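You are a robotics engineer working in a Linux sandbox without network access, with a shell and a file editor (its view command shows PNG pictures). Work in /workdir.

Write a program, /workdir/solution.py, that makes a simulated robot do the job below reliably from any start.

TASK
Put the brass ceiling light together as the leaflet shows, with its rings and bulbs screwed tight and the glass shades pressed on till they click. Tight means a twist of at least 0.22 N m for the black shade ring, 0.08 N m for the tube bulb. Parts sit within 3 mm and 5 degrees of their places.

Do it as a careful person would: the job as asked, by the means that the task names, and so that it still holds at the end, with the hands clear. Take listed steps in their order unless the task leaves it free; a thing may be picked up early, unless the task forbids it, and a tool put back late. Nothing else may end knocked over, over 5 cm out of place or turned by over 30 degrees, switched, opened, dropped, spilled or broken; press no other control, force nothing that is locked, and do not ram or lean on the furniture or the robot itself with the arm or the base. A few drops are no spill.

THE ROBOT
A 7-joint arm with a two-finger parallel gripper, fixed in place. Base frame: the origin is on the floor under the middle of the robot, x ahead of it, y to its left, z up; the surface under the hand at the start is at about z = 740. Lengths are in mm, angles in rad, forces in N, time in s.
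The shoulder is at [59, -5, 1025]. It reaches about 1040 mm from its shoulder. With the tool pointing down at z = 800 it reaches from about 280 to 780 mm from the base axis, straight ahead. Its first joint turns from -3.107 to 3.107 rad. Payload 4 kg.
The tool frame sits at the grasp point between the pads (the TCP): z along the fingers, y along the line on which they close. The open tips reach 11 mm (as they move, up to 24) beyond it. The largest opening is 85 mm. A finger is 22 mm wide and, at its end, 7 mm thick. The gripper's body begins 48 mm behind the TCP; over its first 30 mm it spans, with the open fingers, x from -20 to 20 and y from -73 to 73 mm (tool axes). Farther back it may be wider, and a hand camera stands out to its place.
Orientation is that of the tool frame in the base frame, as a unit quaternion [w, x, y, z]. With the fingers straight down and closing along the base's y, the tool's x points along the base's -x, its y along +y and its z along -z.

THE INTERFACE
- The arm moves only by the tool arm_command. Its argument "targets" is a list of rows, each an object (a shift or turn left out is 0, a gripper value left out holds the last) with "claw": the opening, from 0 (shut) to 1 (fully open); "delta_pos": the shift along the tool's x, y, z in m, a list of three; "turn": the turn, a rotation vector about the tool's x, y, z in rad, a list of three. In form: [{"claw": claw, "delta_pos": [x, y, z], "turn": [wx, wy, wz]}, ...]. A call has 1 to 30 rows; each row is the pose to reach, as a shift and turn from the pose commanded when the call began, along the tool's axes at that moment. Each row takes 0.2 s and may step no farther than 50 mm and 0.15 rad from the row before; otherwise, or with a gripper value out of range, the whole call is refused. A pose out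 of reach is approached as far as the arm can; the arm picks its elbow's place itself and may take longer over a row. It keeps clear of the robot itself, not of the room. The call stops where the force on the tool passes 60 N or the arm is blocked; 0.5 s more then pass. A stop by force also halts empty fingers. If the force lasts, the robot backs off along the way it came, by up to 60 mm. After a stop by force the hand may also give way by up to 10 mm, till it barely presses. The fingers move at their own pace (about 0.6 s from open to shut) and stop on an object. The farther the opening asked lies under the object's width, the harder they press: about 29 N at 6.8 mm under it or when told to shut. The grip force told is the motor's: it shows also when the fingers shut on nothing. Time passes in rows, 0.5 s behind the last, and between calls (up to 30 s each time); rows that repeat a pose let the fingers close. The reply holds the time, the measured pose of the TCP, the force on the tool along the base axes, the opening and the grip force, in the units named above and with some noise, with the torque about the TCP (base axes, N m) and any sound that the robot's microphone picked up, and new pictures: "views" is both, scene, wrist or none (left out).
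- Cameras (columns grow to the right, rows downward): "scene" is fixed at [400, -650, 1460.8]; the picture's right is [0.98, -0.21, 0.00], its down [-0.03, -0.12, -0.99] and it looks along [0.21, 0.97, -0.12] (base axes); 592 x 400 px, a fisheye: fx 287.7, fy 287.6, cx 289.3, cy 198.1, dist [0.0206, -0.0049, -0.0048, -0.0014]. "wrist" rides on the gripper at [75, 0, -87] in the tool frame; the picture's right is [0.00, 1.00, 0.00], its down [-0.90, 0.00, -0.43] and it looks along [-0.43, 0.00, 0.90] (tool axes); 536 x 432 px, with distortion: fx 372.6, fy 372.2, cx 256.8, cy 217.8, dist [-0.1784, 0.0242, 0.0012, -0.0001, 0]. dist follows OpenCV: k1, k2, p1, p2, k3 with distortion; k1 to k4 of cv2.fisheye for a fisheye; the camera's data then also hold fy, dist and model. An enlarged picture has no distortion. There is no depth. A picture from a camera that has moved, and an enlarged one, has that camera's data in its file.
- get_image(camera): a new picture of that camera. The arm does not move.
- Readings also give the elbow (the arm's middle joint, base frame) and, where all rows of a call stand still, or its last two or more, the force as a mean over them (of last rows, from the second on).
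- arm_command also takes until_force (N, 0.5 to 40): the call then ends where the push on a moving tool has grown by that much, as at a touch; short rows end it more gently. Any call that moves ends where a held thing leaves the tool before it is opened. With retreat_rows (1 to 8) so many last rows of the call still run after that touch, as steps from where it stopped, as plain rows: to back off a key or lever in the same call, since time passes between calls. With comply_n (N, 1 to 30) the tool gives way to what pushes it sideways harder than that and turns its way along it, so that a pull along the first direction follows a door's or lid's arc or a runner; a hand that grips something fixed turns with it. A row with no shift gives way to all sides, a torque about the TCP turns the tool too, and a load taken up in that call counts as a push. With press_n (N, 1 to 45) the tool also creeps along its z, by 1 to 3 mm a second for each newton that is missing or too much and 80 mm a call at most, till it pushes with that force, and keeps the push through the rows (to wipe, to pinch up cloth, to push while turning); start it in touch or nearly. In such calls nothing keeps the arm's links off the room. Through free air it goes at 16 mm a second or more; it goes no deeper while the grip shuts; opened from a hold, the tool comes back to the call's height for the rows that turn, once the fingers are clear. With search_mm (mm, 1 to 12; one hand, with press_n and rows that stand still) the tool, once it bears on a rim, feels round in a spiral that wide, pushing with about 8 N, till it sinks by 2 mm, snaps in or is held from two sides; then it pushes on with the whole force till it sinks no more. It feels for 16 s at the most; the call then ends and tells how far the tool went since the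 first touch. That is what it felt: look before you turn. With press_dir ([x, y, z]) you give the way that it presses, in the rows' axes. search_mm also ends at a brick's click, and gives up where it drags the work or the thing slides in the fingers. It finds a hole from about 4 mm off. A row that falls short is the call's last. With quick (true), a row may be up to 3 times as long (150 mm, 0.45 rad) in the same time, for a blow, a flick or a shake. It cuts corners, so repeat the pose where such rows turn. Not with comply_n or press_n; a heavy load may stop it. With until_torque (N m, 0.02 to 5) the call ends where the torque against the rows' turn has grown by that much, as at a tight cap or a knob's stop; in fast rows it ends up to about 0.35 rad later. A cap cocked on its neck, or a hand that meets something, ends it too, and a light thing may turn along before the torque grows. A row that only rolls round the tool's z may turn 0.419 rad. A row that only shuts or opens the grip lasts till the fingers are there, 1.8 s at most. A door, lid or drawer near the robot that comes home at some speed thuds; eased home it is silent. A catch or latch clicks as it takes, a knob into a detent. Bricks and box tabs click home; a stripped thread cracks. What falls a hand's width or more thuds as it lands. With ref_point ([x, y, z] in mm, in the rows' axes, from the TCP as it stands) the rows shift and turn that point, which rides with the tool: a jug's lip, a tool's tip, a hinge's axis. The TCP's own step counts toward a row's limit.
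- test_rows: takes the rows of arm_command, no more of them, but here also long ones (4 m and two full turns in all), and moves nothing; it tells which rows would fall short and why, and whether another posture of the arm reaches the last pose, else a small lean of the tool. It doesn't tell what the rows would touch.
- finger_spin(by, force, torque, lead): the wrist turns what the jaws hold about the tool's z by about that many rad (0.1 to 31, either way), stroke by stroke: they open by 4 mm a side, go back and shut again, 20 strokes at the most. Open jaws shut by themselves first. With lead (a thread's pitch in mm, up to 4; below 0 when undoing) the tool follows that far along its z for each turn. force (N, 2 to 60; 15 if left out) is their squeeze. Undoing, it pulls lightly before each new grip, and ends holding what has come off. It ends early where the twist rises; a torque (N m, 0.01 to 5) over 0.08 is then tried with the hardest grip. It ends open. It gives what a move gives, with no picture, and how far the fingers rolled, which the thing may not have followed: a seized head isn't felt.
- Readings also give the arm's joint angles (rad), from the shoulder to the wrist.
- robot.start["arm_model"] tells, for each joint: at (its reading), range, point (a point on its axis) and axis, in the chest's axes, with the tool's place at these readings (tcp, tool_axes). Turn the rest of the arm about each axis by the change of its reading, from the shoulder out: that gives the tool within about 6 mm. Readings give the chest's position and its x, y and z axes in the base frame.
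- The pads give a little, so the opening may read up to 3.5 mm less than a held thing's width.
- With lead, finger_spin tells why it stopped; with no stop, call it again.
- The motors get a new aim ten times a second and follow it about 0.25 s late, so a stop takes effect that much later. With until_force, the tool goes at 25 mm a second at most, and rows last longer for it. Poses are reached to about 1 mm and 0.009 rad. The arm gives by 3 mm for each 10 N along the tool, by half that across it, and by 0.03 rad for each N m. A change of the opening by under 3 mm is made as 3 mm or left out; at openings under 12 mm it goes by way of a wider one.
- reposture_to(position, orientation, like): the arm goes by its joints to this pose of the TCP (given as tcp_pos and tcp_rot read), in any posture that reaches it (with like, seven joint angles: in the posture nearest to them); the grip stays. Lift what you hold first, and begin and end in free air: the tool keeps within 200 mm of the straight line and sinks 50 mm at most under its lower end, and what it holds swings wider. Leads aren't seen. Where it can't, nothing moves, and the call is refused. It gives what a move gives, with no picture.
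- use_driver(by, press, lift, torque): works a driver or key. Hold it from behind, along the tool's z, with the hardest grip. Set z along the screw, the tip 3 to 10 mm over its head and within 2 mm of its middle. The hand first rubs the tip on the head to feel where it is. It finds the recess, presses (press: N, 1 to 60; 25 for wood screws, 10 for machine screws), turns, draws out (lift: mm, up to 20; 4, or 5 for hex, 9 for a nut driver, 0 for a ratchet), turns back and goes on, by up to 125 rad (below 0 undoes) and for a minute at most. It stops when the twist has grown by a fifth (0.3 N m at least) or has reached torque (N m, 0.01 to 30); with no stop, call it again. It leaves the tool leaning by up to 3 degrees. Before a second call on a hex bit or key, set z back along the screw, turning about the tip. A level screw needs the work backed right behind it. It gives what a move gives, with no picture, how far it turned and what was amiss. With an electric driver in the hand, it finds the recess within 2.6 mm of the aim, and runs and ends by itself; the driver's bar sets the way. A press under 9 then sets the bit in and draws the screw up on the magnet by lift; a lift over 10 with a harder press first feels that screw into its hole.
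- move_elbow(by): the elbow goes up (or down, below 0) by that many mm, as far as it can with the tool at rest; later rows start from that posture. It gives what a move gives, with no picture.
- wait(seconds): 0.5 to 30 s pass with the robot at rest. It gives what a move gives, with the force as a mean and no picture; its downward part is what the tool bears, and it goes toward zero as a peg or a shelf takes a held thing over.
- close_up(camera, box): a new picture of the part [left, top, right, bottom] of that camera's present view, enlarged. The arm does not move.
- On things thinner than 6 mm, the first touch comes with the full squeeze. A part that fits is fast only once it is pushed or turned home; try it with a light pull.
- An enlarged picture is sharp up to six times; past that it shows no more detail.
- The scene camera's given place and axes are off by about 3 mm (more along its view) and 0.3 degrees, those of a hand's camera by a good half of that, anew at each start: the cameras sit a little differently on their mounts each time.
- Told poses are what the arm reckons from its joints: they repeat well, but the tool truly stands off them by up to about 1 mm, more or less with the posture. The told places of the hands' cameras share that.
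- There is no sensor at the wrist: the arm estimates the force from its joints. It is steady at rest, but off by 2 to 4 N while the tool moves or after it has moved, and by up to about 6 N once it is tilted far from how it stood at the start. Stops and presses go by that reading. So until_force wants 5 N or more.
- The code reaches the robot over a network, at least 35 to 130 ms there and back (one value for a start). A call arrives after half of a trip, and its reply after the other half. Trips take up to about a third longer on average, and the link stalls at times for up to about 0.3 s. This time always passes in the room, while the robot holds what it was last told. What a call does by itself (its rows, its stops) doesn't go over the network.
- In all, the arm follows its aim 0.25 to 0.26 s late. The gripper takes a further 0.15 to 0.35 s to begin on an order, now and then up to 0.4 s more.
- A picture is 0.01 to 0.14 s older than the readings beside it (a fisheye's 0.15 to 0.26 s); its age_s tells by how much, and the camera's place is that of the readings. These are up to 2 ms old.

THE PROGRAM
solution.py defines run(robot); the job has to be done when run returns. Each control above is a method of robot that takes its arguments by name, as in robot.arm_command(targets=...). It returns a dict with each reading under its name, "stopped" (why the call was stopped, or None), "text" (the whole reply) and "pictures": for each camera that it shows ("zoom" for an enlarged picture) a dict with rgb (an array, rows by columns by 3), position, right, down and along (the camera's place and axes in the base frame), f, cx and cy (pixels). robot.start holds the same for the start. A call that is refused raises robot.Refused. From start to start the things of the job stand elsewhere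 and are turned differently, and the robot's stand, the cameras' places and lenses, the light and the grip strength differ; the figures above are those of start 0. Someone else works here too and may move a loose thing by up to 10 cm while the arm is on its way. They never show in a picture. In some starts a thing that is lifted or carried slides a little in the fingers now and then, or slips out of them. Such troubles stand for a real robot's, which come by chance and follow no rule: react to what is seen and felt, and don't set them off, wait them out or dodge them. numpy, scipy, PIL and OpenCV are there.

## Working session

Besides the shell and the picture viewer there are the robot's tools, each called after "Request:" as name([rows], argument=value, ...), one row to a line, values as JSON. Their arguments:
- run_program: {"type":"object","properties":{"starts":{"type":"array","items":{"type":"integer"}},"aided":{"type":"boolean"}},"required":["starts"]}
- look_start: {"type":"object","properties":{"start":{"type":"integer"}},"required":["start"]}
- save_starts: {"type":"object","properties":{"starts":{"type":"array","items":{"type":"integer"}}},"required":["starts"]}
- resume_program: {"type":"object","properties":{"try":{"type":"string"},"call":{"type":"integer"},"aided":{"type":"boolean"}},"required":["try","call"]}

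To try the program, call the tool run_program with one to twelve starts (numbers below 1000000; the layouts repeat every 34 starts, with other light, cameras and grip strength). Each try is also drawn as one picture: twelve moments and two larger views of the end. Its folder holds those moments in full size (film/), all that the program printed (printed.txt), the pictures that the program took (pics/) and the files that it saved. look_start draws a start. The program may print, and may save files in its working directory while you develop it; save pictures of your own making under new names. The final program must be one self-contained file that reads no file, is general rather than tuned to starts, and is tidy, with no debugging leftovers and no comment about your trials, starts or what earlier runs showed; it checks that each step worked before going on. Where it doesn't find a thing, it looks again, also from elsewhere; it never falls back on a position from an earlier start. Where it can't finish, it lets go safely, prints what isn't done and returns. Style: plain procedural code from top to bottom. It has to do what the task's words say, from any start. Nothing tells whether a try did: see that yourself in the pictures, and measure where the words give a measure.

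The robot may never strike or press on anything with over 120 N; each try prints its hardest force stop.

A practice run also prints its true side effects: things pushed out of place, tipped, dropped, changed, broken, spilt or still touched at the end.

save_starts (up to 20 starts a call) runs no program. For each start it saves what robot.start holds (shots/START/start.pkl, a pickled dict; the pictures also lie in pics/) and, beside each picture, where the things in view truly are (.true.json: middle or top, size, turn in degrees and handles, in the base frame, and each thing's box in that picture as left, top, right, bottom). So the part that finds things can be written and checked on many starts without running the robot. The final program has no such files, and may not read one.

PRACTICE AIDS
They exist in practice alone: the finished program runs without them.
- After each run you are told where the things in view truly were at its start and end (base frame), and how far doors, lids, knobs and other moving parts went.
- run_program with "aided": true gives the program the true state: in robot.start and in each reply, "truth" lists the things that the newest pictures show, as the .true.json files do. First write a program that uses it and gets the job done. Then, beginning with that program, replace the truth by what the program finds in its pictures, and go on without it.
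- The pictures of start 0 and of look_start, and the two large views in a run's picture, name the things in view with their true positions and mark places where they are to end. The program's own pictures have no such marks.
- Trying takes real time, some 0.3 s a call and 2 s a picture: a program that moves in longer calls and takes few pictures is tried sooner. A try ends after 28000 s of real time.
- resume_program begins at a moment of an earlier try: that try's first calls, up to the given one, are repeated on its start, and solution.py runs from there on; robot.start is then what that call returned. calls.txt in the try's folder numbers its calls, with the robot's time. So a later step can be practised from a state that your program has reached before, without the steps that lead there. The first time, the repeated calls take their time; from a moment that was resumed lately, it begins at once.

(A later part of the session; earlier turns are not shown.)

Request:
run_program(starts=[1032,1033,1034,1035,1036,1037,1038,1039,1040,1041,1042,1043])

```text
start 1032: the program ran to its end; ended at 1599 s after 486 calls; force stops 0; side effects: none; picture: runs/036_start1032/film.png
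truly, at the start (base frame, mm): brass light bar middle [635.0, 70.0, 779.0], turned -90.0 degrees; brass shade gallery middle [564.0, -254.0, 747.0], turned 62.0 degrees; brass shade gallery middle [514.0, 86.0, 747.0], turned -30.0 degrees; brass shade gallery middle [729.0, 218.0, 747.0], turned 23.0 degrees; black shade ring middle [738.0, 72.0, 746.0], turned -44.0 degrees; tube bulb middle [717.0, 398.0, 752.0], turned -160.0 degrees; green glass shade middle [476.0, 368.0, 769.0], turned -119.0 degrees; black shade ring middle [719.0, -5.0, 746.0], turned -178.0 degrees; tube bulb middle [481.0, 202.0, 752.0], turned -42.0 degrees; green glass shade middle [746.0, -117.0, 769.0], turned -126.0 degrees; black shade ring middle [494.0, -9.0, 746.0], turned -88.0 degrees; tube bulb middle [427.0, 172.0, 752.0], turned -71.0 degrees; green glass shade middle [718.0, -230.0, 769.0], turned 71.0 degrees
truly, at the end (base frame, mm): brass light bar middle [635.0, 70.0, 779.0], turned -90.0 degrees; brass shade gallery middle [635.0, -45.0, 787.0], turned 99.0 degrees; brass shade gallery middle [636.0, 70.0, 787.0], turned -22.0 degrees; brass shade gallery middle [636.0, 185.0, 787.0], turned -17.0 degrees; black shade ring middle [635.0, 185.0, 801.0], turned -16.0 degrees; tube bulb middle [635.0, 185.0, 841.0], turned 134.0 degrees; green glass shade middle [635.0, -45.0, 849.0], turned -109.0 degrees; black shade ring middle [635.0, -45.0, 801.0], turned 156.0 degrees; tube bulb middle [635.0, 70.0, 841.0], turned 158.0 degrees; green glass shade middle [635.0, 185.0, 849.0], turned -174.0 degrees; black shade ring middle [635.0, 70.0, 801.0], turned -115.0 degrees; tube bulb middle [635.0, -45.0, 841.0], turned -103.0 degrees; green glass shade middle [635.0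, 70.0, 849.0], turned 151.0 degrees; bulb rack middle [660.0, 315.0, 753.0], turned -90.0 degrees; ceiling light leaflet middle [951.0, -2.0, 873.0], turned -98.0 degrees
A shade has slipped out of the fingers.
The ceiling light is put together.

start 1033: the program ran to its end; ended at 1868 s after 584 calls; force stops 0; side effects: none; picture: runs/036_start1033/film.png
truly, at the start (base frame, mm): brass light bar middle [628.0, 150.0, 779.0], turned 87.0 degrees; brass shade gallery middle [755.0, -5.0, 747.0], turned 164.0 degrees; brass shade gallery middle [454.0, 165.0, 747.0], turned -50.0 degrees; brass shade gallery middle [631.0, 465.0, 747.0], turned -103.0 degrees; black shade ring middle [489.0, -35.0, 746.0], turned 162.0 degrees; tube bulb middle [739.0, 75.0, 752.0], turned 13.0 degrees; green glass shade middle [470.0, 353.0, 769.0], turned 44.0 degrees; black shade ring middle [791.0, -104.0, 746.0], turned -9.0 degrees; tube bulb middle [426.0, 258.0, 752.0], turned -69.0 degrees; green glass shade middle [604.0, -202.0, 769.0], turned -105.0 degrees; black shade ring middle [537.0, 129.0, 746.0], turned -88.0 degrees; tube bulb middle [551.0, 366.0, 752.0], turned -90.0 degrees; green glass shade middle [738.0, 192.0, 769.0], turned 91.0 degrees
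truly, at the end (base frame, mm): brass light bar middle [629.0, 151.0, 779.0], turned 87.0 degrees; brass shade gallery middle [629.0, 151.0, 787.0], turned 160.0 degrees; brass shade gallery middle [622.0, 37.0, 787.0], turned -59.0 degrees; brass shade gallery middle [635.0, 266.0, 787.0], turned -88.0 degrees; black shade ring middle [629.0, 151.0, 801.0], turned -156.0 degrees; tube bulb middle [629.0, 151.0, 841.0], turned 161.0 degrees; green glass shade middle [629.0, 151.0, 849.0], turned 155.0 degrees; black shade ring middle [635.0, 266.0, 801.0], turned 51.0 degrees; tube bulb middle [622.0, 36.0, 841.0], turned -123.0 degrees; green glass shade middle [635.0, 266.0, 849.0], turned 151.0 degrees; black shade ring middle [622.0, 36.0, 801.0], turned -78.0 degrees; tube bulb middle [635.0, 266.0, 841.0], turned 137.0 degrees; green glass shade middle [622.0, 36.0, 849.0], turned -84.0 degrees; bulb rack middle [682.0, 374.0, 753.0], turned -90.0 degrees; ceiling light leaflet middle [936.0, 180.0, 873.0], turned -83.0 degrees
A gallery has slipped out of the fingers.
The ceiling light is put together.

start 1034: the program ran to its end; ended at 1501 s after 439 calls; force stops 0; side effects: none; picture: runs/036_start1034/film.png
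truly, at the start (base frame, mm): brass light bar middle [563.0, -18.0, 779.0], turned -82.0 degrees; brass shade gallery middle [417.0, -301.0, 747.0], turned 31.0 degrees; brass shade gallery middle [374.0, 4.0, 747.0], turned 58.0 degrees; brass shade gallery middle [580.0, 300.0, 747.0], turned 74.0 degrees; black shade ring middle [463.0, 312.0, 746.0], turned -10.0 degrees; tube bulb middle [432.0, 102.0, 752.0], turned -43.0 degrees; green glass shade middle [699.0, 75.0, 769.0], turned -92.0 degrees; black shade ring middle [700.0, -168.0, 746.0], turned -177.0 degrees; tube bulb middle [787.0, 345.0, 752.0], turned -15.0 degrees; green glass shade middle [564.0, -271.0, 769.0], turned -48.0 degrees; black shade ring middle [426.0, -178.0, 746.0], turned 126.0 degrees; tube bulb middle [410.0, 197.0, 752.0], turned 44.0 degrees; green glass shade middle [731.0, -285.0, 769.0], turned -138.0 degrees; ceiling light leaflet middle [886.0, 30.0, 873.0], turned -93.0 degrees
truly, at the end (base frame, mm): brass light bar middle [561.0, -15.0, 779.0], turned -82.0 degrees; brass shade gallery middle [577.0, -129.0, 787.0], turned 81.0 degrees; brass shade gallery middle [546.0, 99.0, 787.0], turned 38.0 degrees; brass shade gallery middle [562.0, -15.0, 787.0], turned 91.0 degrees; black shade ring middle [546.0, 99.0, 801.0], turned -79.0 degrees; tube bulb middle [561.0, -15.0, 841.0], turned -126.0 degrees; green glass shade middle [546.0, 99.0, 849.0], turned 119.0 degrees; black shade ring middle [577.0, -129.0, 801.0], turned 176.0 degrees; tube bulb middle [577.0, -129.0, 841.0], turned -103.0 degrees; green glass shade middle [577.0, -129.0, 849.0], turned -139.0 degrees; black shade ring middle [561.0, -15.0, 801.0], turned 132.0 degrees; tube bulb middle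 [546.0, 99.0, 841.0], turned 140.0 degrees; green glass shade middle [561.0, -15.0, 849.0], turned -141.0 degrees; bulb rack middle [610.0, 215.0, 753.0], turned -90.0 degrees; ceiling light leaflet middle [886.0, 30.0, 873.0], turned -93.0 degrees
The ceiling light is put together.

start 1035: the program ran to its end; ended at 1920 s after 598 calls; force stops 0; side effects: none; picture: runs/036_start1035/film.png
truly, at the start (base frame, mm): brass light bar middle [667.0, 54.0, 779.0], turned -84.0 degrees; brass shade gallery middle [382.0, 19.0, 747.0], turned -174.0 degrees; brass shade gallery middle [510.0, -277.0, 747.0], turned 132.0 degrees; brass shade gallery middle [408.0, 275.0, 747.0], turned -83.0 degrees; black shade ring middle [429.0, 119.0, 746.0], turned 49.0 degrees; tube bulb middle [498.0, 91.0, 752.0], turned 149.0 degrees; green glass shade middle [643.0, 375.0, 769.0], turned -71.0 degrees; black shade ring middle [523.0, 0.0, 746.0], turned -42.0 degrees; tube bulb middle [459.0, 381.0, 752.0], turned 7.0 degrees; green glass shade middle [475.0, -115.0, 769.0], turned 168.0 degrees; black shade ring middle [508.0, 170.0, 746.0], turned -28.0 degrees; tube bulb middle [674.0, 316.0, 752.0], turned 176.0 degrees; green glass shade middle [640.0, -220.0, 769.0], turned 116.0 degrees
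truly, at the end (base frame, mm): brass light bar middle [666.0, 55.0, 779.0], turned -84.0 degrees; brass shade gallery middle [654.0, 170.0, 787.0], turned -107.0 degrees; brass shade gallery middle [680.0, -59.0, 787.0], turned -28.0 degrees; brass shade gallery middle [667.0, 55.0, 787.0], turned -76.0 degrees; black shade ring middle [654.0, 170.0, 801.0], turned 94.0 degrees; tube bulb middle [666.0, 55.0, 841.0], turned 132.0 degrees; green glass shade middle [679.0, -59.0, 849.0], turned -129.0 degrees; black shade ring middle [679.0, -59.0, 801.0], turned -3.0 degrees; tube bulb middle [654.0, 170.0, 841.0], turned 161.0 degrees; green glass shade middle [654.0, 170.0, 849.0], turned -172.0 degrees; black shade ring middle [666.0, 55.0, 801.0], turned -78.0 degrees; tube bulb middle [679.0, -59.0, 841.0], turned -151.0 degrees; green glass shade middle [667.0, 55.0, 849.0], turned 164.0 degrees; bulb rack middle [623.0, 253.0, 753.0], turned -90.0 degrees; ceiling light leaflet middle [903.0, 49.0, 873.0], turned -93.0 degrees
A gallery has slipped out of the fingers.
The ceiling light is put together.

start 1036: the program ran to its end; ended at 1633 s after 494 calls; force stops 0; side effects: none; picture: runs/036_start1036/film.png
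truly, at the start (base frame, mm): brass light bar middle [500.0, 67.0, 779.0], turned -90.0 degrees; brass shade gallery middle [404.0, 114.0, 747.0], turned 149.0 degrees; brass shade gallery middle [373.0, -18.0, 747.0], turned 123.0 degrees; brass shade gallery middle [477.0, 411.0, 747.0], turned 13.0 degrees; black shade ring middle [611.0, -93.0, 746.0], turned 159.0 degrees; tube bulb middle [594.0, 184.0, 752.0], turned 119.0 degrees; green glass shade middle [620.0, 76.0, 769.0], turned -56.0 degrees; black shade ring middle [319.0, 123.0, 746.0], turned 93.0 degrees; tube bulb middle [692.0, 243.0, 753.0], turned -174.0 degrees; green glass shade middle [354.0, -258.0, 769.0], turned 96.0 degrees; black shade ring middle [665.0, -255.0, 746.0], turned -59.0 degrees; tube bulb middle [685.0, 409.0, 752.0], turned 141.0 degrees; green glass shade middle [469.0, -182.0, 769.0], turned -78.0 degrees
truly, at the end (base frame, mm): brass light bar middle [500.0, 66.0, 779.0], turned -90.0 degrees; brass shade gallery middle [500.0, 181.0, 787.0], turned 161.0 degrees; brass shade gallery middle [499.0, -49.0, 787.0], turned 101.0 degrees; brass shade gallery middle [500.0, 66.0, 787.0], turned -22.0 degrees; black shade ring middle [500.0, 66.0, 801.0], turned 156.0 degrees; tube bulb middle [500.0, 66.0, 841.0], turned 136.0 degrees; green glass shade middle [499.0, -49.0, 849.0], turned -130.0 degrees; black shade ring middle [499.0, -49.0, 801.0], turned 110.0 degrees; tube bulb middle [500.0, 181.0, 841.0], turned 148.0 degrees; green glass shade middle [500.0, 66.0, 849.0], turned 133.0 degrees; black shade ring middle [500.0, 181.0, 801.0], turned -40.0 degrees; tube bulb middle [499.0, -49.0, 841.0], turned -149.0 degrees; green glass shade middle [500.0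, 181.0, 849.0], turned 122.0 degrees; bulb rack middle [560.0, 315.0, 753.0], turned -90.0 degrees; ceiling light leaflet middle [820.0, 110.0, 873.0], turned -93.0 degrees
The ceiling light is put together.

start 1037: the program ran to its end; ended at 1567 s after 469 calls; force stops 0; side effects: none; picture: runs/036_start1037/film.png
truly, at the start (base frame, mm): brass light bar middle [523.0, 28.0, 779.0], turned -90.0 degrees; brass shade gallery middle [383.0, -182.0, 747.0], turned 150.0 degrees; brass shade gallery middle [618.0, 60.0, 747.0], turned -74.0 degrees; brass shade gallery middle [392.0, -8.0, 747.0], turned -58.0 degrees; black shade ring middle [361.0, -93.0, 746.0], turned -105.0 degrees; tube bulb middle [399.0, 129.0, 752.0], turned -49.0 degrees; green glass shade middle [384.0, 345.0, 769.0], turned 123.0 degrees; black shade ring middle [631.0, -52.0, 746.0], turned 1.0 degrees; tube bulb middle [629.0, 175.0, 752.0], turned -3.0 degrees; green glass shade middle [545.0, -306.0, 769.0], turned 111.0 degrees; black shade ring middle [495.0, -191.0, 746.0], turned 123.0 degrees; tube bulb middle [558.0, 363.0, 752.0], turned -149.0 degrees; green glass shade middle [703.0, -218.0, 769.0], turned -66.0 degrees; ceiling light leaflet middle [806.0, 71.0, 873.0], turned -92.0 degrees
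truly, at the end (base frame, mm): brass light bar middle [522.0, 30.0, 779.0], turned -90.0 degrees; brass shade gallery middle [522.0, 30.0, 787.0], turned -171.0 degrees; brass shade gallery middle [522.0, 145.0, 787.0], turned -57.0 degrees; brass shade gallery middle [521.0, -85.0, 787.0], turned -92.0 degrees; black shade ring middle [522.0, 145.0, 801.0], turned -94.0 degrees; tube bulb middle [522.0, 30.0, 841.0], turned 135.0 degrees; green glass shade middle [522.0, 145.0, 849.0], turned 149.0 degrees; black shade ring middle [522.0, 30.0, 801.0], turned 30.0 degrees; tube bulb middle [522.0, 145.0, 841.0], turned 158.0 degrees; green glass shade middle [522.0, 30.0, 849.0], turned 129.0 degrees; black shade ring middle [522.0, -85.0, 801.0], turned 119.0 degrees; tube bulb middle [522.0, -85.0, 841.0], turned 179.0 degrees; green glass shade middle [522.0, -85.0, 849.0], turned -147.0 degrees; ceiling light leaflet middle [806.0, 71.0, 873.0], turned -92.0 degrees; bulb rack middle [560.0, 265.0, 753.0], turned -90.0 degrees
The ceiling light is put together.

start 1038: the program ran to its end; ended at 1409 s after 410 calls; force stops 0; side effects: none; picture: runs/036_start1038/film.png
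truly, at the start (base frame, mm): brass light bar middle [535.0, 120.0, 779.0], turned -90.0 degrees; brass shade gallery middle [652.0, -55.0, 747.0], turned 80.0 degrees; brass shade gallery middle [679.0, -168.0, 747.0], turned -169.0 degrees; brass shade gallery middle [579.0, 461.0, 747.0], turned -12.0 degrees; black shade ring middle [364.0, 271.0, 746.0], turned 105.0 degrees; tube bulb middle [356.0, 133.0, 752.0], turned 104.0 degrees; green glass shade middle [381.0, 382.0, 769.0], turned -24.0 degrees; black shade ring middle [424.0, 141.0, 746.0], turned 178.0 degrees; tube bulb middle [643.0, 91.0, 752.0], turned -155.0 degrees; green glass shade middle [478.0, -139.0, 769.0], turned -36.0 degrees; black shade ring middle [648.0, 167.0, 746.0], turned -6.0 degrees; tube bulb middle [468.0, 460.0, 752.0], turned -83.0 degrees; green glass shade middle [414.0, 8.0, 769.0], turned -2.0 degrees; ceiling light leaflet middle [834.0, 183.0, 873.0], turned -94.0 degrees
truly, at the end (base frame, mm): brass light bar middle [535.0, 123.0, 779.0], turned -90.0 degrees; brass shade gallery middle [534.0, 122.0, 787.0], turned 113.0 degrees; brass shade gallery middle [535.0, 8.0, 787.0], turned -119.0 degrees; brass shade gallery middle [535.0, 238.0, 787.0], turned -66.0 degrees; black shade ring middle [535.0, 238.0, 801.0], turned 110.0 degrees; tube bulb middle [535.0, 8.0, 841.0], turned -118.0 degrees; green glass shade middle [535.0, 8.0, 849.0], turned -89.0 degrees; black shade ring middle [535.0, 123.0, 801.0], turned 118.0 degrees; tube bulb middle [535.0, 238.0, 841.0], turned 145.0 degrees; green glass shade middle [535.0, 123.0, 849.0], turned 149.0 degrees; black shade ring middle [535.0, 8.0, 801.0], turned -24.0 degrees; tube bulb middle [535.0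, 123.0, 841.0], turned 150.0 degrees; green glass shade middle [535.0, 238.0, 849.0], turned 132.0 degrees; bulb rack middle [560.0, 365.0, 753.0], turned -90.0 degrees; ceiling light leaflet middle [834.0, 183.0, 873.0], turned -94.0 degrees
A gallery has slipped out of the fingers.
The ceiling light is put together.

start 1039: the program ran to its end; ended at 1627 s after 481 calls; force stops 0; side effects: none; picture: runs/036_start1039/film.png
truly, at the start (base frame, mm): brass light bar middle [505.0, 205.0, 779.0], turned -95.0 degrees; brass shade gallery middle [614.0, 60.0, 747.0], turned 20.0 degrees; brass shade gallery middle [326.0, 200.0, 747.0], turned -178.0 degrees; brass shade gallery middle [321.0, 445.0, 747.0], turned -119.0 degrees; black shade ring middle [625.0, 296.0, 746.0], turned 38.0 degrees; tube bulb middle [621.0, 372.0, 752.0], turned 156.0 degrees; green glass shade middle [441.0, 593.0, 769.0], turned -70.0 degrees; black shade ring middle [382.0, 329.0, 746.0], turned 150.0 degrees; tube bulb middle [401.0, 527.0, 752.0], turned -175.0 degrees; green glass shade middle [489.0, -95.0, 769.0], turned 136.0 degrees; black shade ring middle [397.0, 26.0, 746.0], turned -180.0 degrees; tube bulb middle [740.0, 535.0, 752.0], turned -134.0 degrees; green glass shade middle [721.0, -80.0, 769.0], turned 129.0 degrees
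truly, at the end (base frame, mm): brass light bar middle [506.0, 203.0, 779.0], turned -96.0 degrees; brass shade gallery middle [506.0, 203.0, 787.0], turned 30.0 degrees; brass shade gallery middle [495.0, 88.0, 787.0], turned 171.0 degrees; brass shade gallery middle [518.0, 317.0, 787.0], turned -159.0 degrees; black shade ring middle [517.0, 318.0, 801.0], turned 34.0 degrees; tube bulb middle [506.0, 203.0, 841.0], turned 148.0 degrees; green glass shade middle [506.0, 203.0, 849.0], turned 136.0 degrees; black shade ring middle [506.0, 203.0, 801.0], turned 97.0 degrees; tube bulb middle [495.0, 89.0, 841.0], turned -116.0 degrees; green glass shade middle [517.0, 318.0, 849.0], turned 128.0 degrees; black shade ring middle [495.0, 89.0, 801.0], turned 177.0 degrees; tube bulb middle [517.0, 318.0, 841.0], turned 176.0 degrees; green glass shade middle [495.0, 89.0, 849.0], turned -111.0 degrees; bulb rack middle [560.0, 465.0, 753.0], turned -90.0 degrees; ceiling light leaflet middle [850.0, 263.0, 873.0], turned -94.0 degrees
The ceiling light is put together.

start 1040: the program ran to its end; ended at 1667 s after 494 calls; force stops 0; side effects: none; picture: runs/036_start1040/film.png
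truly, at the start (base frame, mm): brass light bar middle [635.0, 120.0, 779.0], turned -90.0 degrees; brass shade gallery middle [802.0, -205.0, 747.0], turned -171.0 degrees; brass shade gallery middle [463.0, 38.0, 747.0], turned 4.0 degrees; brass shade gallery middle [447.0, 453.0, 747.0], turned -109.0 degrees; black shade ring middle [518.0, 241.0, 746.0], turned -170.0 degrees; tube bulb middle [759.0, 224.0, 752.0], turned 113.0 degrees; green glass shade middle [683.0, 496.0, 769.0], turned -71.0 degrees; black shade ring middle [425.0, 227.0, 746.0], turned -33.0 degrees; tube bulb middle [540.0, 107.0, 752.0], turned -92.0 degrees; green glass shade middle [493.0, -60.0, 769.0], turned -98.0 degrees; black shade ring middle [499.0, -154.0, 746.0], turned -86.0 degrees; tube bulb middle [474.0, 336.0, 752.0], turned -147.0 degrees; green glass shade middle [683.0, -203.0, 769.0], turned -157.0 degrees
truly, at the end (base frame, mm): brass light bar middle [637.0, 121.0, 779.0], turned -90.0 degrees; brass shade gallery middle [637.0, 235.0, 787.0], turned -109.0 degrees; brass shade gallery middle [637.0, 6.0, 787.0], turned -35.0 degrees; brass shade gallery middle [637.0, 121.0, 787.0], turned -119.0 degrees; black shade ring middle [637.0, 121.0, 801.0], turned 172.0 degrees; tube bulb middle [637.0, 236.0, 841.0], turned 128.0 degrees; green glass shade middle [636.0, 6.0, 849.0], turned -130.0 degrees; black shade ring middle [637.0, 236.0, 801.0], turned -61.0 degrees; tube bulb middle [636.0, 6.0, 841.0], turned -96.0 degrees; green glass shade middle [637.0, 236.0, 849.0], turned 179.0 degrees; black shade ring middle [636.0, 6.0, 801.0], turned -54.0 degrees; tube bulb middle [637.0, 121.0, 841.0], turned 135.0 degrees; green glass shade middle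 [637.0, 121.0, 849.0], turned 157.0 degrees; bulb rack middle [660.0, 365.0, 753.0], turned -90.0 degrees; ceiling light leaflet middle [934.0, 225.0, 873.0], turned -96.0 degrees
The ceiling light is put together.

start 1041: the program ran to its end; ended at 1438 s after 412 calls; force stops 0; side effects: none; picture: runs/036_start1041/film.png
truly, at the start (base frame, mm): brass light bar middle [585.0, -30.0, 779.0], turned -90.0 degrees; brass shade gallery middle [499.0, -230.0, 747.0], turned -92.0 degrees; brass shade gallery middle [435.0, -41.0, 747.0], turned -29.0 degrees; brass shade gallery middle [703.0, 16.0, 747.0], turned 13.0 degrees; black shade ring middle [488.0, 106.0, 746.0], turned -175.0 degrees; tube bulb middle [402.0, 103.0, 752.0], turned 81.0 degrees; green glass shade middle [596.0, 378.0, 769.0], turned -45.0 degrees; black shade ring middle [412.0, -287.0, 746.0], turned -50.0 degrees; tube bulb middle [557.0, 293.0, 752.0], turned 3.0 degrees; green glass shade middle [828.0, -272.0, 769.0], turned 111.0 degrees; black shade ring middle [698.0, -309.0, 746.0], turned -7.0 degrees; tube bulb middle [706.0, 121.0, 752.0], turned 57.0 degrees; green glass shade middle [704.0, -116.0, 769.0], turned 7.0 degrees; bulb rack middle [610.0, 215.0, 753.0], turned -90.0 degrees
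truly, at the end (base frame, mm): brass light bar middle [586.0, -30.0, 779.0], turned -90.0 degrees; brass shade gallery middle [587.0, -144.0, 787.0], turned -69.0 degrees; brass shade gallery middle [587.0, 86.0, 787.0], turned -91.0 degrees; brass shade gallery middle [587.0, -30.0, 787.0], turned 42.0 degrees; black shade ring middle [586.0, -30.0, 801.0], turned 143.0 degrees; tube bulb middle [586.0, 85.0, 841.0], turned 117.0 degrees; green glass shade middle [586.0, 85.0, 849.0], turned 111.0 degrees; black shade ring middle [586.0, -145.0, 801.0], turned 0.0 degrees; tube bulb middle [586.0, -145.0, 841.0], turned -109.0 degrees; green glass shade middle [586.0, -30.0, 849.0], turned 120.0 degrees; black shade ring middle [586.0, 85.0, 801.0], turned 64.0 degrees; tube bulb middle [586.0, -30.0, 841.0], turned 136.0 degrees; green glass shade middle [586.0, -145.0, 849.0], turned -120.0 degrees; bulb rack middle [610.0, 215.0, 753.0], turned -90.0 degrees; ceiling light leaflet middle [882.0, 43.0, 873.0], turned -84.0 degrees
The ceiling light is put together.

start 1042: the program ran to its end; ended at 1617 s after 501 calls; force stops 0; side effects: none; picture: runs/036_start1042/film.png
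truly, at the start (base frame, mm): brass light bar middle [574.0, 16.0, 779.0], turned 95.0 degrees; brass shade gallery middle [466.0, -81.0, 747.0], turned -90.0 degrees; brass shade gallery middle [381.0, 339.0, 747.0], turned -179.0 degrees; brass shade gallery middle [447.0, 186.0, 747.0], turned 118.0 degrees; black shade ring middle [789.0, 378.0, 746.0], turned -136.0 degrees; tube bulb middle [598.0, 233.0, 752.0], turned 171.0 degrees; green glass shade middle [466.0, 347.0, 769.0], turned 166.0 degrees; black shade ring middle [716.0, 128.0, 746.0], turned -166.0 degrees; tube bulb middle [415.0, 70.0, 752.0], turned -74.0 degrees; green glass shade middle [688.0, -211.0, 769.0], turned 89.0 degrees; black shade ring middle [408.0, -185.0, 746.0], turned -104.0 degrees; tube bulb middle [561.0, 414.0, 752.0], turned -14.0 degrees; green glass shade middle [562.0, -245.0, 769.0], turned 6.0 degrees; bulb rack middle [610.0, 315.0, 753.0], turned -90.0 degrees
truly, at the end (base frame, mm): brass light bar middle [575.0, 16.0, 779.0], turned 95.0 degrees; brass shade gallery middle [585.0, -99.0, 787.0], turned -73.0 degrees; brass shade gallery middle [566.0, 130.0, 787.0], turned 169.0 degrees; brass shade gallery middle [575.0, 17.0, 787.0], turned 152.0 degrees; black shade ring middle [584.0, -98.0, 801.0], turned 137.0 degrees; tube bulb middle [565.0, 131.0, 841.0], turned 127.0 degrees; green glass shade middle [584.0, -98.0, 849.0], turned -151.0 degrees; black shade ring middle [565.0, 131.0, 801.0], turned 70.0 degrees; tube bulb middle [575.0, 16.0, 841.0], turned -114.0 degrees; green glass shade middle [575.0, 16.0, 849.0], turned -144.0 degrees; black shade ring middle [575.0, 16.0, 801.0], turned -107.0 degrees; tube bulb middle [584.0, -98.0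, 841.0], turned -144.0 degrees; green glass shade middle [566.0, 130.0, 849.0], turned 111.0 degrees; ceiling light leaflet middle [857.0, 96.0, 873.0], turned -91.0 degrees; bulb rack middle [610.0, 315.0, 753.0], turned -90.0 degrees
The ceiling light is put together.

start 1043: the program ran to its end; ended at 1913 s after 621 calls; force stops 0; side effects: none; picture: runs/036_start1043/film.png
truly, at the start (base frame, mm): brass light bar middle [516.0, 109.0, 779.0], turned -85.0 degrees; brass shade gallery middle [407.0, -119.0, 747.0], turned 4.0 degrees; brass shade gallery middle [671.0, 46.0, 747.0], turned -167.0 degrees; brass shade gallery middle [372.0, 434.0, 747.0], turned 67.0 degrees; black shade ring middle [338.0, 316.0, 746.0], turned -98.0 degrees; tube bulb middle [633.0, 176.0, 752.0], turned -8.0 degrees; green glass shade middle [545.0, 487.0, 769.0], turned -101.0 degrees; black shade ring middle [412.0, 93.0, 746.0], turned -158.0 degrees; tube bulb middle [738.0, 361.0, 752.0], turned -21.0 degrees; green glass shade middle [602.0, -199.0, 769.0], turned -162.0 degrees; black shade ring middle [422.0, 159.0, 746.0], turned 4.0 degrees; tube bulb middle [390.0, 217.0, 752.0], turned 32.0 degrees; green glass shade middle [649.0, -68.0, 769.0], turned 128.0 degrees
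truly, at the end (base frame, mm): brass light bar middle [515.0, 109.0, 779.0], turned -85.0 degrees; brass shade gallery middle [527.0, -5.0, 787.0], turned 3.0 degrees; brass shade gallery middle [515.0, 109.0, 787.0], turned -176.0 degrees; brass shade gallery middle [504.0, 225.0, 787.0], turned 16.0 degrees; black shade ring middle [515.0, 109.0, 801.0], turned -120.0 degrees; tube bulb middle [504.0, 224.0, 841.0], turned 135.0 degrees; green glass shade middle [515.0, 109.0, 849.0], turned 149.0 degrees; black shade ring middle [504.0, 224.0, 801.0], turned -97.0 degrees; tube bulb middle [526.0, -5.0, 841.0], turned -92.0 degrees; green glass shade middle [504.0, 224.0, 849.0], turned 176.0 degrees; black shade ring middle [526.0, -5.0, 801.0], turned 12.0 degrees; tube bulb middle [515.0, 109.0, 841.0], turned 158.0 degrees; green glass shade middle [526.0, -5.0, 849.0], turned -83.0 degrees; ceiling light leaflet middle [850.0, 85.0, 873.0], turned -92.0 degrees; bulb rack middle [560.0, 365.0, 753.0], turned -90.0 degrees
The ceiling light is put together.
```

```bash
cd /workdir
md5sum solution.py; python3 -c "
import cv2
im=cv2.imread('runs/036_start1032/film.png'); cv2.imwrite('tmp/a.png', im[600:])"
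```

```text
9a4cef6f4c02dbd5bd93fb4ef245755e  solution.py
```

View /workdir/tmp/a.png

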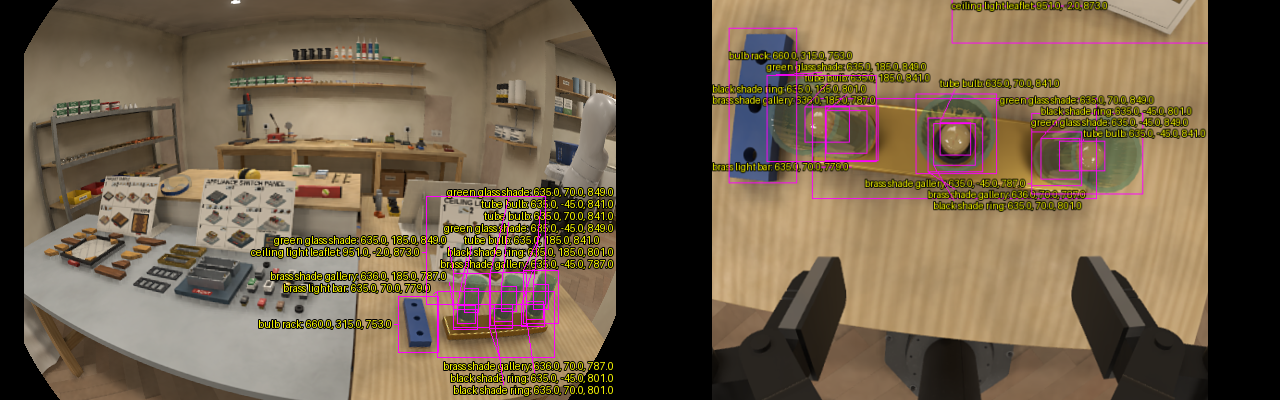

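Request:
run_program(starts=[1044,1045,1046,1047,1048,1049,1050,1051,1052,1053])

```text
start 1044: the program ran to its end; ended at 1536 s after 446 calls; force stops 0; side effects: none; picture: runs/037_start1044/film.png
truly, at the start (base frame, mm): brass light bar middle [571.0, 9.0, 779.0], turned -92.0 degrees; brass shade gallery middle [414.0, -81.0, 747.0], turned -14.0 degrees; brass shade gallery middle [388.0, -219.0, 747.0], turned -165.0 degrees; brass shade gallery middle [393.0, 68.0, 747.0], turned -140.0 degrees; black shade ring middle [687.0, -25.0, 746.0], turned -95.0 degrees; tube bulb middle [580.0, 216.0, 752.0], turned -165.0 degrees; green glass shade middle [609.0, 385.0, 769.0], turned -66.0 degrees; black shade ring middle [740.0, 44.0, 746.0], turned 36.0 degrees; tube bulb middle [430.0, 294.0, 752.0], turned -128.0 degrees; green glass shade middle [719.0, -121.0, 769.0], turned -9.0 degrees; black shade ring middle [494.0, -307.0, 746.0], turned 161.0 degrees; tube bulb middle [725.0, 115.0, 752.0], turned -48.0 degrees; green glass shade middle [681.0, -256.0, 769.0], turned 66.0 degrees
truly, at the end (base frame, mm): brass light bar middle [569.0, 8.0, 779.0], turned -92.0 degrees; brass shade gallery middle [564.0, -108.0, 787.0], turned 15.0 degrees; brass shade gallery middle [568.0, 8.0, 787.0], turned -120.0 degrees; brass shade gallery middle [573.0, 123.0, 787.0], turned 149.0 degrees; black shade ring middle [564.0, -107.0, 801.0], turned -125.0 degrees; tube bulb middle [564.0, -107.0, 841.0], turned -151.0 degrees; green glass shade middle [573.0, 123.0, 849.0], turned -141.0 degrees; black shade ring middle [573.0, 123.0, 801.0], turned 93.0 degrees; tube bulb middle [573.0, 123.0, 841.0], turned 116.0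 degrees; green glass shade middle [569.0, 8.0, 849.0], turned -130.0 degrees; black shade ring middle [569.0, 8.0, 801.0], turned 157.0 degrees; tube bulb middle [569.0, 8.0, 841.0], turned 136.0 degrees; green glass shade middle [564.0, -107.0, 849.0], turned -111.0 degrees; bulb rack middle [610.0, 296.0, 753.0], turned -90.0 degrees; ceiling light leaflet middle [903.0, 71.0, 873.0], turned -84.0 degrees
The ceiling light is put together.

start 1045: the program ran to its end; ended at 1516 s after 434 calls; force stops 0; side effects: none; picture: runs/037_start1045/film.png
truly, at the start (base frame, mm): brass light bar middle [587.0, -36.0, 779.0], turned 71.0 degrees; brass shade gallery middle [414.0, -237.0, 747.0], turned 82.0 degrees; brass shade gallery middle [315.0, 69.0, 747.0], turned -145.0 degrees; brass shade gallery middle [439.0, -34.0, 747.0], turned -10.0 degrees; black shade ring middle [340.0, -13.0, 746.0], turned 161.0 degrees; tube bulb middle [802.0, 178.0, 752.0], turned 163.0 degrees; green glass shade middle [566.0, 315.0, 769.0], turned -75.0 degrees; black shade ring middle [474.0, -329.0, 746.0], turned 73.0 degrees; tube bulb middle [368.0, 281.0, 752.0], turned -34.0 degrees; green glass shade middle [585.0, -296.0, 769.0], turned -153.0 degrees; black shade ring middle [407.0, -354.0, 746.0], turned 103.0 degrees; tube bulb middle [426.0, 63.0, 752.0], turned 49.0 degrees; green glass shade middle [418.0, -119.0, 769.0], turned -123.0 degrees; ceiling light leaflet middle [844.0, -106.0, 873.0], turned -87.0 degrees; bulb rack middle [560.0, 215.0, 753.0], turned -90.0 degrees
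truly, at the end (base frame, mm): brass light bar middle [588.0, -36.0, 779.0], turned 72.0 degrees; brass shade gallery middle [589.0, -36.0, 787.0], turned 107.0 degrees; brass shade gallery middle [625.0, 73.0, 787.0], turned 159.0 degrees; brass shade gallery middle [552.0, -145.0, 787.0], turned -19.0 degrees; black shade ring middle [625.0, 73.0, 801.0], turned -135.0 degrees; tube bulb middle [552.0, -145.0, 841.0], turned -173.0 degrees; green glass shade middle [625.0, 73.0, 849.0], turned 131.0 degrees; black shade ring middle [588.0, -36.0, 801.0], turned 127.0 degrees; tube bulb middle [588.0, -36.0, 841.0], turned 135.0 degrees; green glass shade middle [588.0, -36.0, 849.0], turned 141.0 degrees; black shade ring middle [552.0, -145.0, 801.0], turned 136.0 degrees; tube bulb middle [625.0, 73.0, 841.0], turned 156.0 degrees; green glass shade middle [552.0, -145.0, 849.0], turned -102.0 degrees; ceiling light leaflet middle [844.0, -106.0, 873.0], turned -87.0 degrees; bulb rack middle [560.0, 215.0, 753.0], turned -90.0 degrees
The ceiling light is put together.

start 1046: the program ran to its end; ended at 1473 s after 437 calls; force stops 0; side effects: none; picture: runs/037_start1046/film.png
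truly, at the start (base frame, mm): brass light bar middle [509.0, -57.0, 779.0], turned -93.0 degrees; brass shade gallery middle [507.0, -318.0, 747.0], turned 33.0 degrees; brass shade gallery middle [670.0, -153.0, 747.0], turned -137.0 degrees; brass shade gallery middle [381.0, 306.0, 747.0], turned -137.0 degrees; black shade ring middle [398.0, 99.0, 746.0], turned -106.0 degrees; tube bulb middle [707.0, 279.0, 752.0], turned 9.0 degrees; green glass shade middle [395.0, 200.0, 769.0], turned 105.0 degrees; black shade ring middle [336.0, -245.0, 746.0], turned 163.0 degrees; tube bulb middle [369.0, -56.0, 752.0], turned -36.0 degrees; green glass shade middle [353.0, -324.0, 769.0], turned 83.0 degrees; black shade ring middle [604.0, 95.0, 746.0], turned -167.0 degrees; tube bulb middle [483.0, 345.0, 752.0], turned -164.0 degrees; green glass shade middle [397.0, -198.0, 769.0], turned 7.0 degrees; bulb rack middle [560.0, 215.0, 753.0], turned -90.0 degrees
truly, at the end (base frame, mm): brass light bar middle [511.0, -56.0, 779.0], turned -93.0 degrees; brass shade gallery middle [506.0, -171.0, 787.0], turned 59.0 degrees; brass shade gallery middle [512.0, -56.0, 787.0], turned -92.0 degrees; brass shade gallery middle [517.0, 58.0, 787.0], turned 166.0 degrees; black shade ring middle [518.0, 59.0, 801.0], turned -60.0 degrees; tube bulb middle [511.0, -56.0, 841.0], turned 127.0 degrees; green glass shade middle [518.0, 59.0, 849.0], turned 100.0 degrees; black shade ring middle [505.0, -171.0, 801.0], turned -112.0 degrees; tube bulb middle [518.0, 59.0, 841.0], turned 106.0 degrees; green glass shade middle [505.0, -171.0, 849.0], turned -149.0 degrees; black shade ring middle [511.0, -56.0, 801.0], turned 178.0 degrees; tube bulb middle [505.0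, -171.0, 841.0], turned -121.0 degrees; green glass shade middle [511.0, -56.0, 849.0], turned -161.0 degrees; bulb rack middle [560.0, 215.0, 753.0], turned -90.0 degrees; ceiling light leaflet middle [857.0, 7.0, 873.0], turned -96.0 degrees
The ceiling light is put together.

start 1047: the program ran to its end; ended at 1545 s after 452 calls; force stops 0; side effects: none; picture: runs/037_start1047/film.png
truly, at the start (base frame, mm): brass light bar middle [578.0, -54.0, 779.0], turned -85.0 degrees; brass shade gallery middle [593.0, -384.0, 747.0], turned -170.0 degrees; brass shade gallery middle [461.0, -365.0, 747.0], turned -2.0 degrees; brass shade gallery middle [709.0, 76.0, 747.0], turned -35.0 degrees; black shade ring middle [698.0, -80.0, 746.0], turned 107.0 degrees; tube bulb middle [714.0, 191.0, 752.0], turned 95.0 degrees; green glass shade middle [419.0, 107.0, 769.0], turned 24.0 degrees; black shade ring middle [420.0, -221.0, 746.0], turned -167.0 degrees; tube bulb middle [721.0, -9.0, 752.0], turned 157.0 degrees; green glass shade middle [708.0, -200.0, 769.0], turned 171.0 degrees; black shade ring middle [412.0, -68.0, 746.0], turned 93.0 degrees; tube bulb middle [794.0, 241.0, 752.0], turned 97.0 degrees; green glass shade middle [795.0, -338.0, 769.0], turned 104.0 degrees
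truly, at the end (base frame, mm): brass light bar middle [579.0, -55.0, 779.0], turned -85.0 degrees; brass shade gallery middle [569.0, 59.0, 787.0], turned -145.0 degrees; brass shade gallery middle [590.0, -170.0, 787.0], turned 41.0 degrees; brass shade gallery middle [580.0, -55.0, 787.0], turned -12.0 degrees; black shade ring middle [569.0, 59.0, 801.0], turned 155.0 degrees; tube bulb middle [589.0, -170.0, 841.0], turned -144.0 degrees; green glass shade middle [579.0, -55.0, 849.0], turned -138.0 degrees; black shade ring middle [579.0, -55.0, 801.0], turned -130.0 degrees; tube bulb middle [579.0, -55.0, 841.0], turned -134.0 degrees; green glass shade middle [589.0, -170.0, 849.0], turned -174.0 degrees; black shade ring middle [589.0, -170.0, 801.0], turned 112.0 degrees; tube bulb middle [569.0, 59.0, 841.0], turned 103.0 degrees; green glass shade middle [569.0, 59.0, 849.0], turned 100.0 degrees; bulb rack middle [580.0, 164.0, 753.0], turned -91.0 degrees; ceiling light leaflet middle [886.0, -43.0, 873.0], turned -92.0 degrees
The ceiling light is put together.

start 1048: the program ran to its end; ended at 1542 s after 458 calls; force stops 0; side effects: none; picture: runs/037_start1048/film.png
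truly, at the start (base frame, mm): brass light bar middle [514.0, 305.0, 779.0], turned -44.0 degrees; brass shade gallery middle [629.0, 353.0, 747.0], turned -1.0 degrees; brass shade gallery middle [316.0, 242.0, 747.0], turned 130.0 degrees; brass shade gallery middle [159.0, 412.0, 747.0], turned -96.0 degrees; black shade ring middle [476.0, 473.0, 746.0], turned -10.0 degrees; tube bulb middle [263.0, 574.0, 752.0], turned 99.0 degrees; green glass shade middle [396.0, 696.0, 769.0], turned -18.0 degrees; black shade ring middle [450.0, 221.0, 746.0], turned -44.0 degrees; tube bulb middle [331.0, 360.0, 752.0], turned -72.0 degrees; green glass shade middle [721.0, 181.0, 769.0], turned -72.0 degrees; black shade ring middle [269.0, 304.0, 746.0], turned -46.0 degrees; tube bulb middle [206.0, 492.0, 752.0], turned 141.0 degrees; green glass shade middle [617.0, 68.0, 769.0], turned -15.0 degrees
truly, at the end (base frame, mm): brass light bar middle [514.0, 307.0, 779.0], turned -43.0 degrees; brass shade gallery middle [599.0, 228.0, 787.0], turned 13.0 degrees; brass shade gallery middle [515.0, 306.0, 787.0], turned 144.0 degrees; brass shade gallery middle [431.0, 386.0, 787.0], turned -152.0 degrees; black shade ring middle [431.0, 386.0, 801.0], turned -45.0 degrees; tube bulb middle [514.0, 307.0, 841.0], turned -95.0 degrees; green glass shade middle [598.0, 227.0, 849.0], turned -138.0 degrees; black shade ring middle [514.0, 307.0, 801.0], turned -52.0 degrees; tube bulb middle [431.0, 386.0, 841.0], turned -173.0 degrees; green glass shade middle [514.0, 307.0, 849.0], turned -111.0 degrees; black shade ring middle [598.0, 227.0, 801.0], turned -130.0 degrees; tube bulb middle [598.0, 227.0, 841.0], turned -108.0 degrees; green glass shade middle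 [431.0, 386.0, 849.0], turned -179.0 degrees; ceiling light leaflet middle [693.0, 529.0, 873.0], turned -49.0 degrees; bulb rack middle [350.0, 513.0, 753.0], turned -45.0 degrees
A gallery has slipped out of the fingers.
The ceiling light is put together.

start 1049: the program ran to its end; ended at 1427 s after 409 calls; force stops 0; side effects: none; picture: runs/037_start1049/film.png
truly, at the start (base frame, mm): brass light bar middle [515.0, 44.0, 779.0], turned -89.0 degrees; brass shade gallery middle [365.0, -140.0, 747.0], turned 60.0 degrees; brass shade gallery middle [411.0, 91.0, 747.0], turned -124.0 degrees; brass shade gallery middle [367.0, 329.0, 747.0], turned -164.0 degrees; black shade ring middle [338.0, 247.0, 746.0], turned 171.0 degrees; tube bulb middle [401.0, 194.0, 752.0], turned -100.0 degrees; green glass shade middle [637.0, 185.0, 769.0], turned -16.0 degrees; black shade ring middle [632.0, -67.0, 746.0], turned -102.0 degrees; tube bulb middle [325.0, 113.0, 752.0], turned -92.0 degrees; green glass shade middle [318.0, -15.0, 769.0], turned -10.0 degrees; black shade ring middle [616.0, 75.0, 746.0], turned -33.0 degrees; tube bulb middle [446.0, 408.0, 752.0], turned 162.0 degrees; green glass shade middle [580.0, -231.0, 769.0], turned -122.0 degrees; ceiling light leaflet middle [817.0, -24.0, 873.0], turned -90.0 degrees
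truly, at the end (base frame, mm): brass light bar middle [516.0, 44.0, 779.0], turned -89.0 degrees; brass shade gallery middle [517.0, -71.0, 787.0], turned 58.0 degrees; brass shade gallery middle [516.0, 159.0, 787.0], turned -94.0 degrees; brass shade gallery middle [517.0, 43.0, 787.0], turned -150.0 degrees; black shade ring middle [515.0, 159.0, 801.0], turned -178.0 degrees; tube bulb middle [516.0, 44.0, 841.0], turned 136.0 degrees; green glass shade middle [516.0, 44.0, 849.0], turned 161.0 degrees; black shade ring middle [516.0, 44.0, 801.0], turned -77.0 degrees; tube bulb middle [517.0, -71.0, 841.0], turned -104.0 degrees; green glass shade middle [515.0, 159.0, 849.0], turned 150.0 degrees; black shade ring middle [517.0, -71.0, 801.0], turned -54.0 degrees; tube bulb middle [515.0, 159.0, 841.0], turned 124.0 degrees; green glass shade middle [517.0, -71.0, 849.0], turned -99.0 degrees; ceiling light leaflet middle [817.0, -24.0, 873.0], turned -90.0 degrees; bulb rack middle [560.0, 315.0, 753.0], turned -90.0 degrees
The ceiling light is put together.

start 1050: the program ran to its end; ended at 1538 s after 452 calls; force stops 0; side effects: none; picture: runs/037_start1050/film.png
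truly, at the start (base frame, mm): brass light bar middle [588.0, -80.0, 779.0], turned 108.0 degrees; brass shade gallery middle [614.0, -412.0, 747.0], turned -173.0 degrees; brass shade gallery middle [429.0, -130.0, 747.0], turned -85.0 degrees; brass shade gallery middle [757.0, 193.0, 747.0], turned -160.0 degrees; black shade ring middle [387.0, -253.0, 746.0], turned 69.0 degrees; tube bulb middle [542.0, 301.0, 752.0], turned -84.0 degrees; green glass shade middle [330.0, 0.0, 769.0], turned -33.0 degrees; black shade ring middle [352.0, -158.0, 746.0], turned 159.0 degrees; tube bulb middle [469.0, 16.0, 752.0], turned 95.0 degrees; green glass shade middle [439.0, -396.0, 769.0], turned -165.0 degrees; black shade ring middle [542.0, -322.0, 746.0], turned 19.0 degrees; tube bulb middle [415.0, 162.0, 752.0], turned -126.0 degrees; green glass shade middle [638.0, -323.0, 800.0], turned -105.0 degrees; bulb rack middle [560.0, 165.0, 753.0], turned -90.0 degrees
truly, at the end (base frame, mm): brass light bar middle [590.0, -79.0, 779.0], turned 108.0 degrees; brass shade gallery middle [626.0, -187.0, 787.0], turned 174.0 degrees; brass shade gallery middle [591.0, -78.0, 787.0], turned -74.0 degrees; brass shade gallery middle [555.0, 31.0, 787.0], turned 145.0 degrees; black shade ring middle [590.0, -79.0, 801.0], turned 116.0 degrees; tube bulb middle [590.0, -79.0, 841.0], turned -104.0 degrees; green glass shade middle [555.0, 31.0, 849.0], turned 173.0 degrees; black shade ring middle [555.0, 31.0, 801.0], turned -124.0 degrees; tube bulb middle [555.0, 31.0, 841.0], turned 107.0 degrees; green glass shade middle [626.0, -188.0, 849.0], turned -115.0 degrees; black shade ring middle [626.0, -188.0, 801.0], turned 5.0 degrees; tube bulb middle [626.0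, -188.0, 841.0], turned -162.0 degrees; green glass shade middle [590.0, -79.0, 849.0], turned -87.0 degrees; ceiling light leaflet middle [845.0, -125.0, 873.0], turned -76.0 degrees; bulb rack middle [560.0, 165.0, 753.0], turned -90.0 degrees
The ceiling light is put together.

start 1051: the program ran to its end; ended at 1506 s after 444 calls; force stops 0; side effects: none; picture: runs/037_start1051/film.png
truly, at the start (base frame, mm): brass light bar middle [365.0, 568.0, 779.0], turned -177.0 degrees; brass shade gallery middle [598.0, 671.0, 747.0], turned 8.0 degrees; brass shade gallery middle [380.0, 347.0, 747.0], turned 105.0 degrees; brass shade gallery middle [280.0, 302.0, 747.0], turned -49.0 degrees; black shade ring middle [205.0, 395.0, 746.0], turned 78.0 degrees; tube bulb middle [387.0, 449.0, 752.0], turned 81.0 degrees; green glass shade middle [2.0, 713.0, 769.0], turned -27.0 degrees; black shade ring middle [617.0, 317.0, 746.0], turned 45.0 degrees; tube bulb middle [-21.0, 623.0, 752.0], turned 66.0 degrees; green glass shade middle [517.0, 473.0, 769.0], turned 58.0 degrees; black shade ring middle [521.0, 324.0, 746.0], turned 170.0 degrees; tube bulb middle [-50.0, 500.0, 752.0], turned 178.0 degrees; green glass shade middle [297.0, 413.0, 769.0], turned 4.0 degrees; bulb rack middle [85.0, 510.0, 753.0], turned 0.0 degrees; ceiling light leaflet middle [323.0, 745.0, 873.0], turned -1.0 degrees
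truly, at the end (base frame, mm): brass light bar middle [367.0, 570.0, 779.0], turned -177.0 degrees; brass shade gallery middle [481.0, 576.0, 787.0], turned 36.0 degrees; brass shade gallery middle [252.0, 564.0, 787.0], turned 74.0 degrees; brass shade gallery middle [367.0, 570.0, 787.0], turned 12.0 degrees; black shade ring middle [482.0, 576.0, 801.0], turned -49.0 degrees; tube bulb middle [253.0, 563.0, 841.0], turned -50.0 degrees; green glass shade middle [253.0, 563.0, 849.0], turned -70.0 degrees; black shade ring middle [367.0, 570.0, 801.0], turned 7.0 degrees; tube bulb middle [482.0, 576.0, 841.0], turned -105.0 degrees; green glass shade middle [482.0, 576.0, 849.0], turned -79.0 degrees; black shade ring middle [253.0, 563.0, 801.0], turned -130.0 degrees; tube bulb middle [367.0, 570.0, 841.0], turned -64.0 degrees; green glass shade middle [367.0, 570.0, 849.0], turned -87.0 degrees; ceiling light leaflet middle [323.0, 745.0, 873.0], turned -1.0 degrees; bulb rack middle [85.0, 510.0, 753.0], turned 0.0 degrees
The ceiling light is put together.

start 1052: the program ran to its end; ended at 1550 s after 453 calls; force stops 0; side effects: none; picture: runs/037_start1052/film.png
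truly, at the start (base frame, mm): brass light bar middle [635.0, 120.0, 779.0], turned -90.0 degrees; brass shade gallery middle [456.0, 109.0, 747.0], turned 14.0 degrees; brass shade gallery middle [771.0, 52.0, 747.0], turned -18.0 degrees; brass shade gallery middle [514.0, 258.0, 747.0], turned -5.0 degrees; black shade ring middle [519.0, 419.0, 746.0], turned -158.0 degrees; tube bulb middle [457.0, 369.0, 752.0], turned 103.0 degrees; green glass shade middle [688.0, 463.0, 769.0], turned -38.0 degrees; black shade ring middle [574.0, -126.0, 746.0], turned 115.0 degrees; tube bulb middle [591.0, 448.0, 752.0], turned -123.0 degrees; green glass shade middle [512.0, -22.0, 769.0], turned -91.0 degrees; black shade ring middle [497.0, -187.0, 746.0], turned 159.0 degrees; tube bulb middle [794.0, 286.0, 752.0], turned -102.0 degrees; green glass shade middle [708.0, -124.0, 769.0], turned -101.0 degrees; bulb rack middle [660.0, 365.0, 753.0], turned -90.0 degrees
truly, at the end (base frame, mm): brass light bar middle [635.0, 122.0, 779.0], turned -90.0 degrees; brass shade gallery middle [635.0, 7.0, 787.0], turned -32.0 degrees; brass shade gallery middle [635.0, 237.0, 787.0], turned 19.0 degrees; brass shade gallery middle [635.0, 122.0, 787.0], turned 14.0 degrees; black shade ring middle [635.0, 122.0, 801.0], turned -169.0 degrees; tube bulb middle [635.0, 237.0, 841.0], turned 135.0 degrees; green glass shade middle [635.0, 237.0, 849.0], turned 140.0 degrees; black shade ring middle [635.0, 237.0, 801.0], turned 151.0 degrees; tube bulb middle [634.0, 7.0, 841.0], turned 164.0 degrees; green glass shade middle [634.0, 7.0, 849.0], turned -147.0 degrees; black shade ring middle [634.0, 7.0, 801.0], turned -168.0 degrees; tube bulb middle [635.0, 122.0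, 841.0], turned 120.0 degrees; green glass shade middle [635.0, 122.0, 849.0], turned 157.0 degrees; bulb rack middle [660.0, 365.0, 753.0], turned -90.0 degrees; ceiling light leaflet middle [932.0, 231.0, 873.0], turned -87.0 degrees
The ceiling light is put together.

start 1053: the program ran to its end; ended at 1672 s after 507 calls; force stops 0; side effects: none; picture: runs/037_start1053/film.png
truly, at the start (base frame, mm): brass light bar middle [535.0, 320.0, 779.0], turned -90.0 degrees; brass shade gallery middle [375.0, 180.0, 747.0], turned 96.0 degrees; brass shade gallery middle [595.0, 40.0, 747.0], turned 86.0 degrees; brass shade gallery middle [372.0, 616.0, 747.0], turned -170.0 degrees; black shade ring middle [643.0, 661.0, 746.0], turned -17.0 degrees; tube bulb middle [432.0, 289.0, 752.0], turned -94.0 degrees; green glass shade middle [389.0, 470.0, 769.0], turned 1.0 degrees; black shade ring middle [640.0, 347.0, 746.0], turned 107.0 degrees; tube bulb middle [468.0, 408.0, 752.0], turned -70.0 degrees; green glass shade middle [635.0, 193.0, 769.0], turned 147.0 degrees; black shade ring middle [443.0, 42.0, 746.0], turned -102.0 degrees; tube bulb middle [638.0, 510.0, 752.0], turned -8.0 degrees; green glass shade middle [712.0, 35.0, 769.0], turned 18.0 degrees
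truly, at the end (base frame, mm): brass light bar middle [534.0, 322.0, 779.0], turned -90.0 degrees; brass shade gallery middle [533.0, 437.0, 787.0], turned 111.0 degrees; brass shade gallery middle [534.0, 207.0, 787.0], turned 121.0 degrees; brass shade gallery middle [533.0, 322.0, 787.0], turned 171.0 degrees; black shade ring middle [534.0, 437.0, 801.0], turned -50.0 degrees; tube bulb middle [534.0, 322.0, 841.0], turned -173.0 degrees; green glass shade middle [534.0, 322.0, 849.0], turned -166.0 degrees; black shade ring middle [534.0, 322.0, 801.0], turned 129.0 degrees; tube bulb middle [534.0, 437.0, 841.0], turned -149.0 degrees; green glass shade middle [534.0, 437.0, 849.0], turned -137.0 degrees; black shade ring middle [534.0, 207.0, 801.0], turned -88.0 degrees; tube bulb middle [534.0, 207.0, 841.0], turned -80.0 degrees; green glass shade middle [534.0, 207.0, 849.0], turned -70.0 degrees; ceiling light leaflet middle [807.0, 402.0, 873.0], turned -91.0 degrees; bulb rack middle [567.0, 581.0, 753.0], turned -90.0 degrees
A shade has slipped out of the fingers.
The ceiling light is put together.
```

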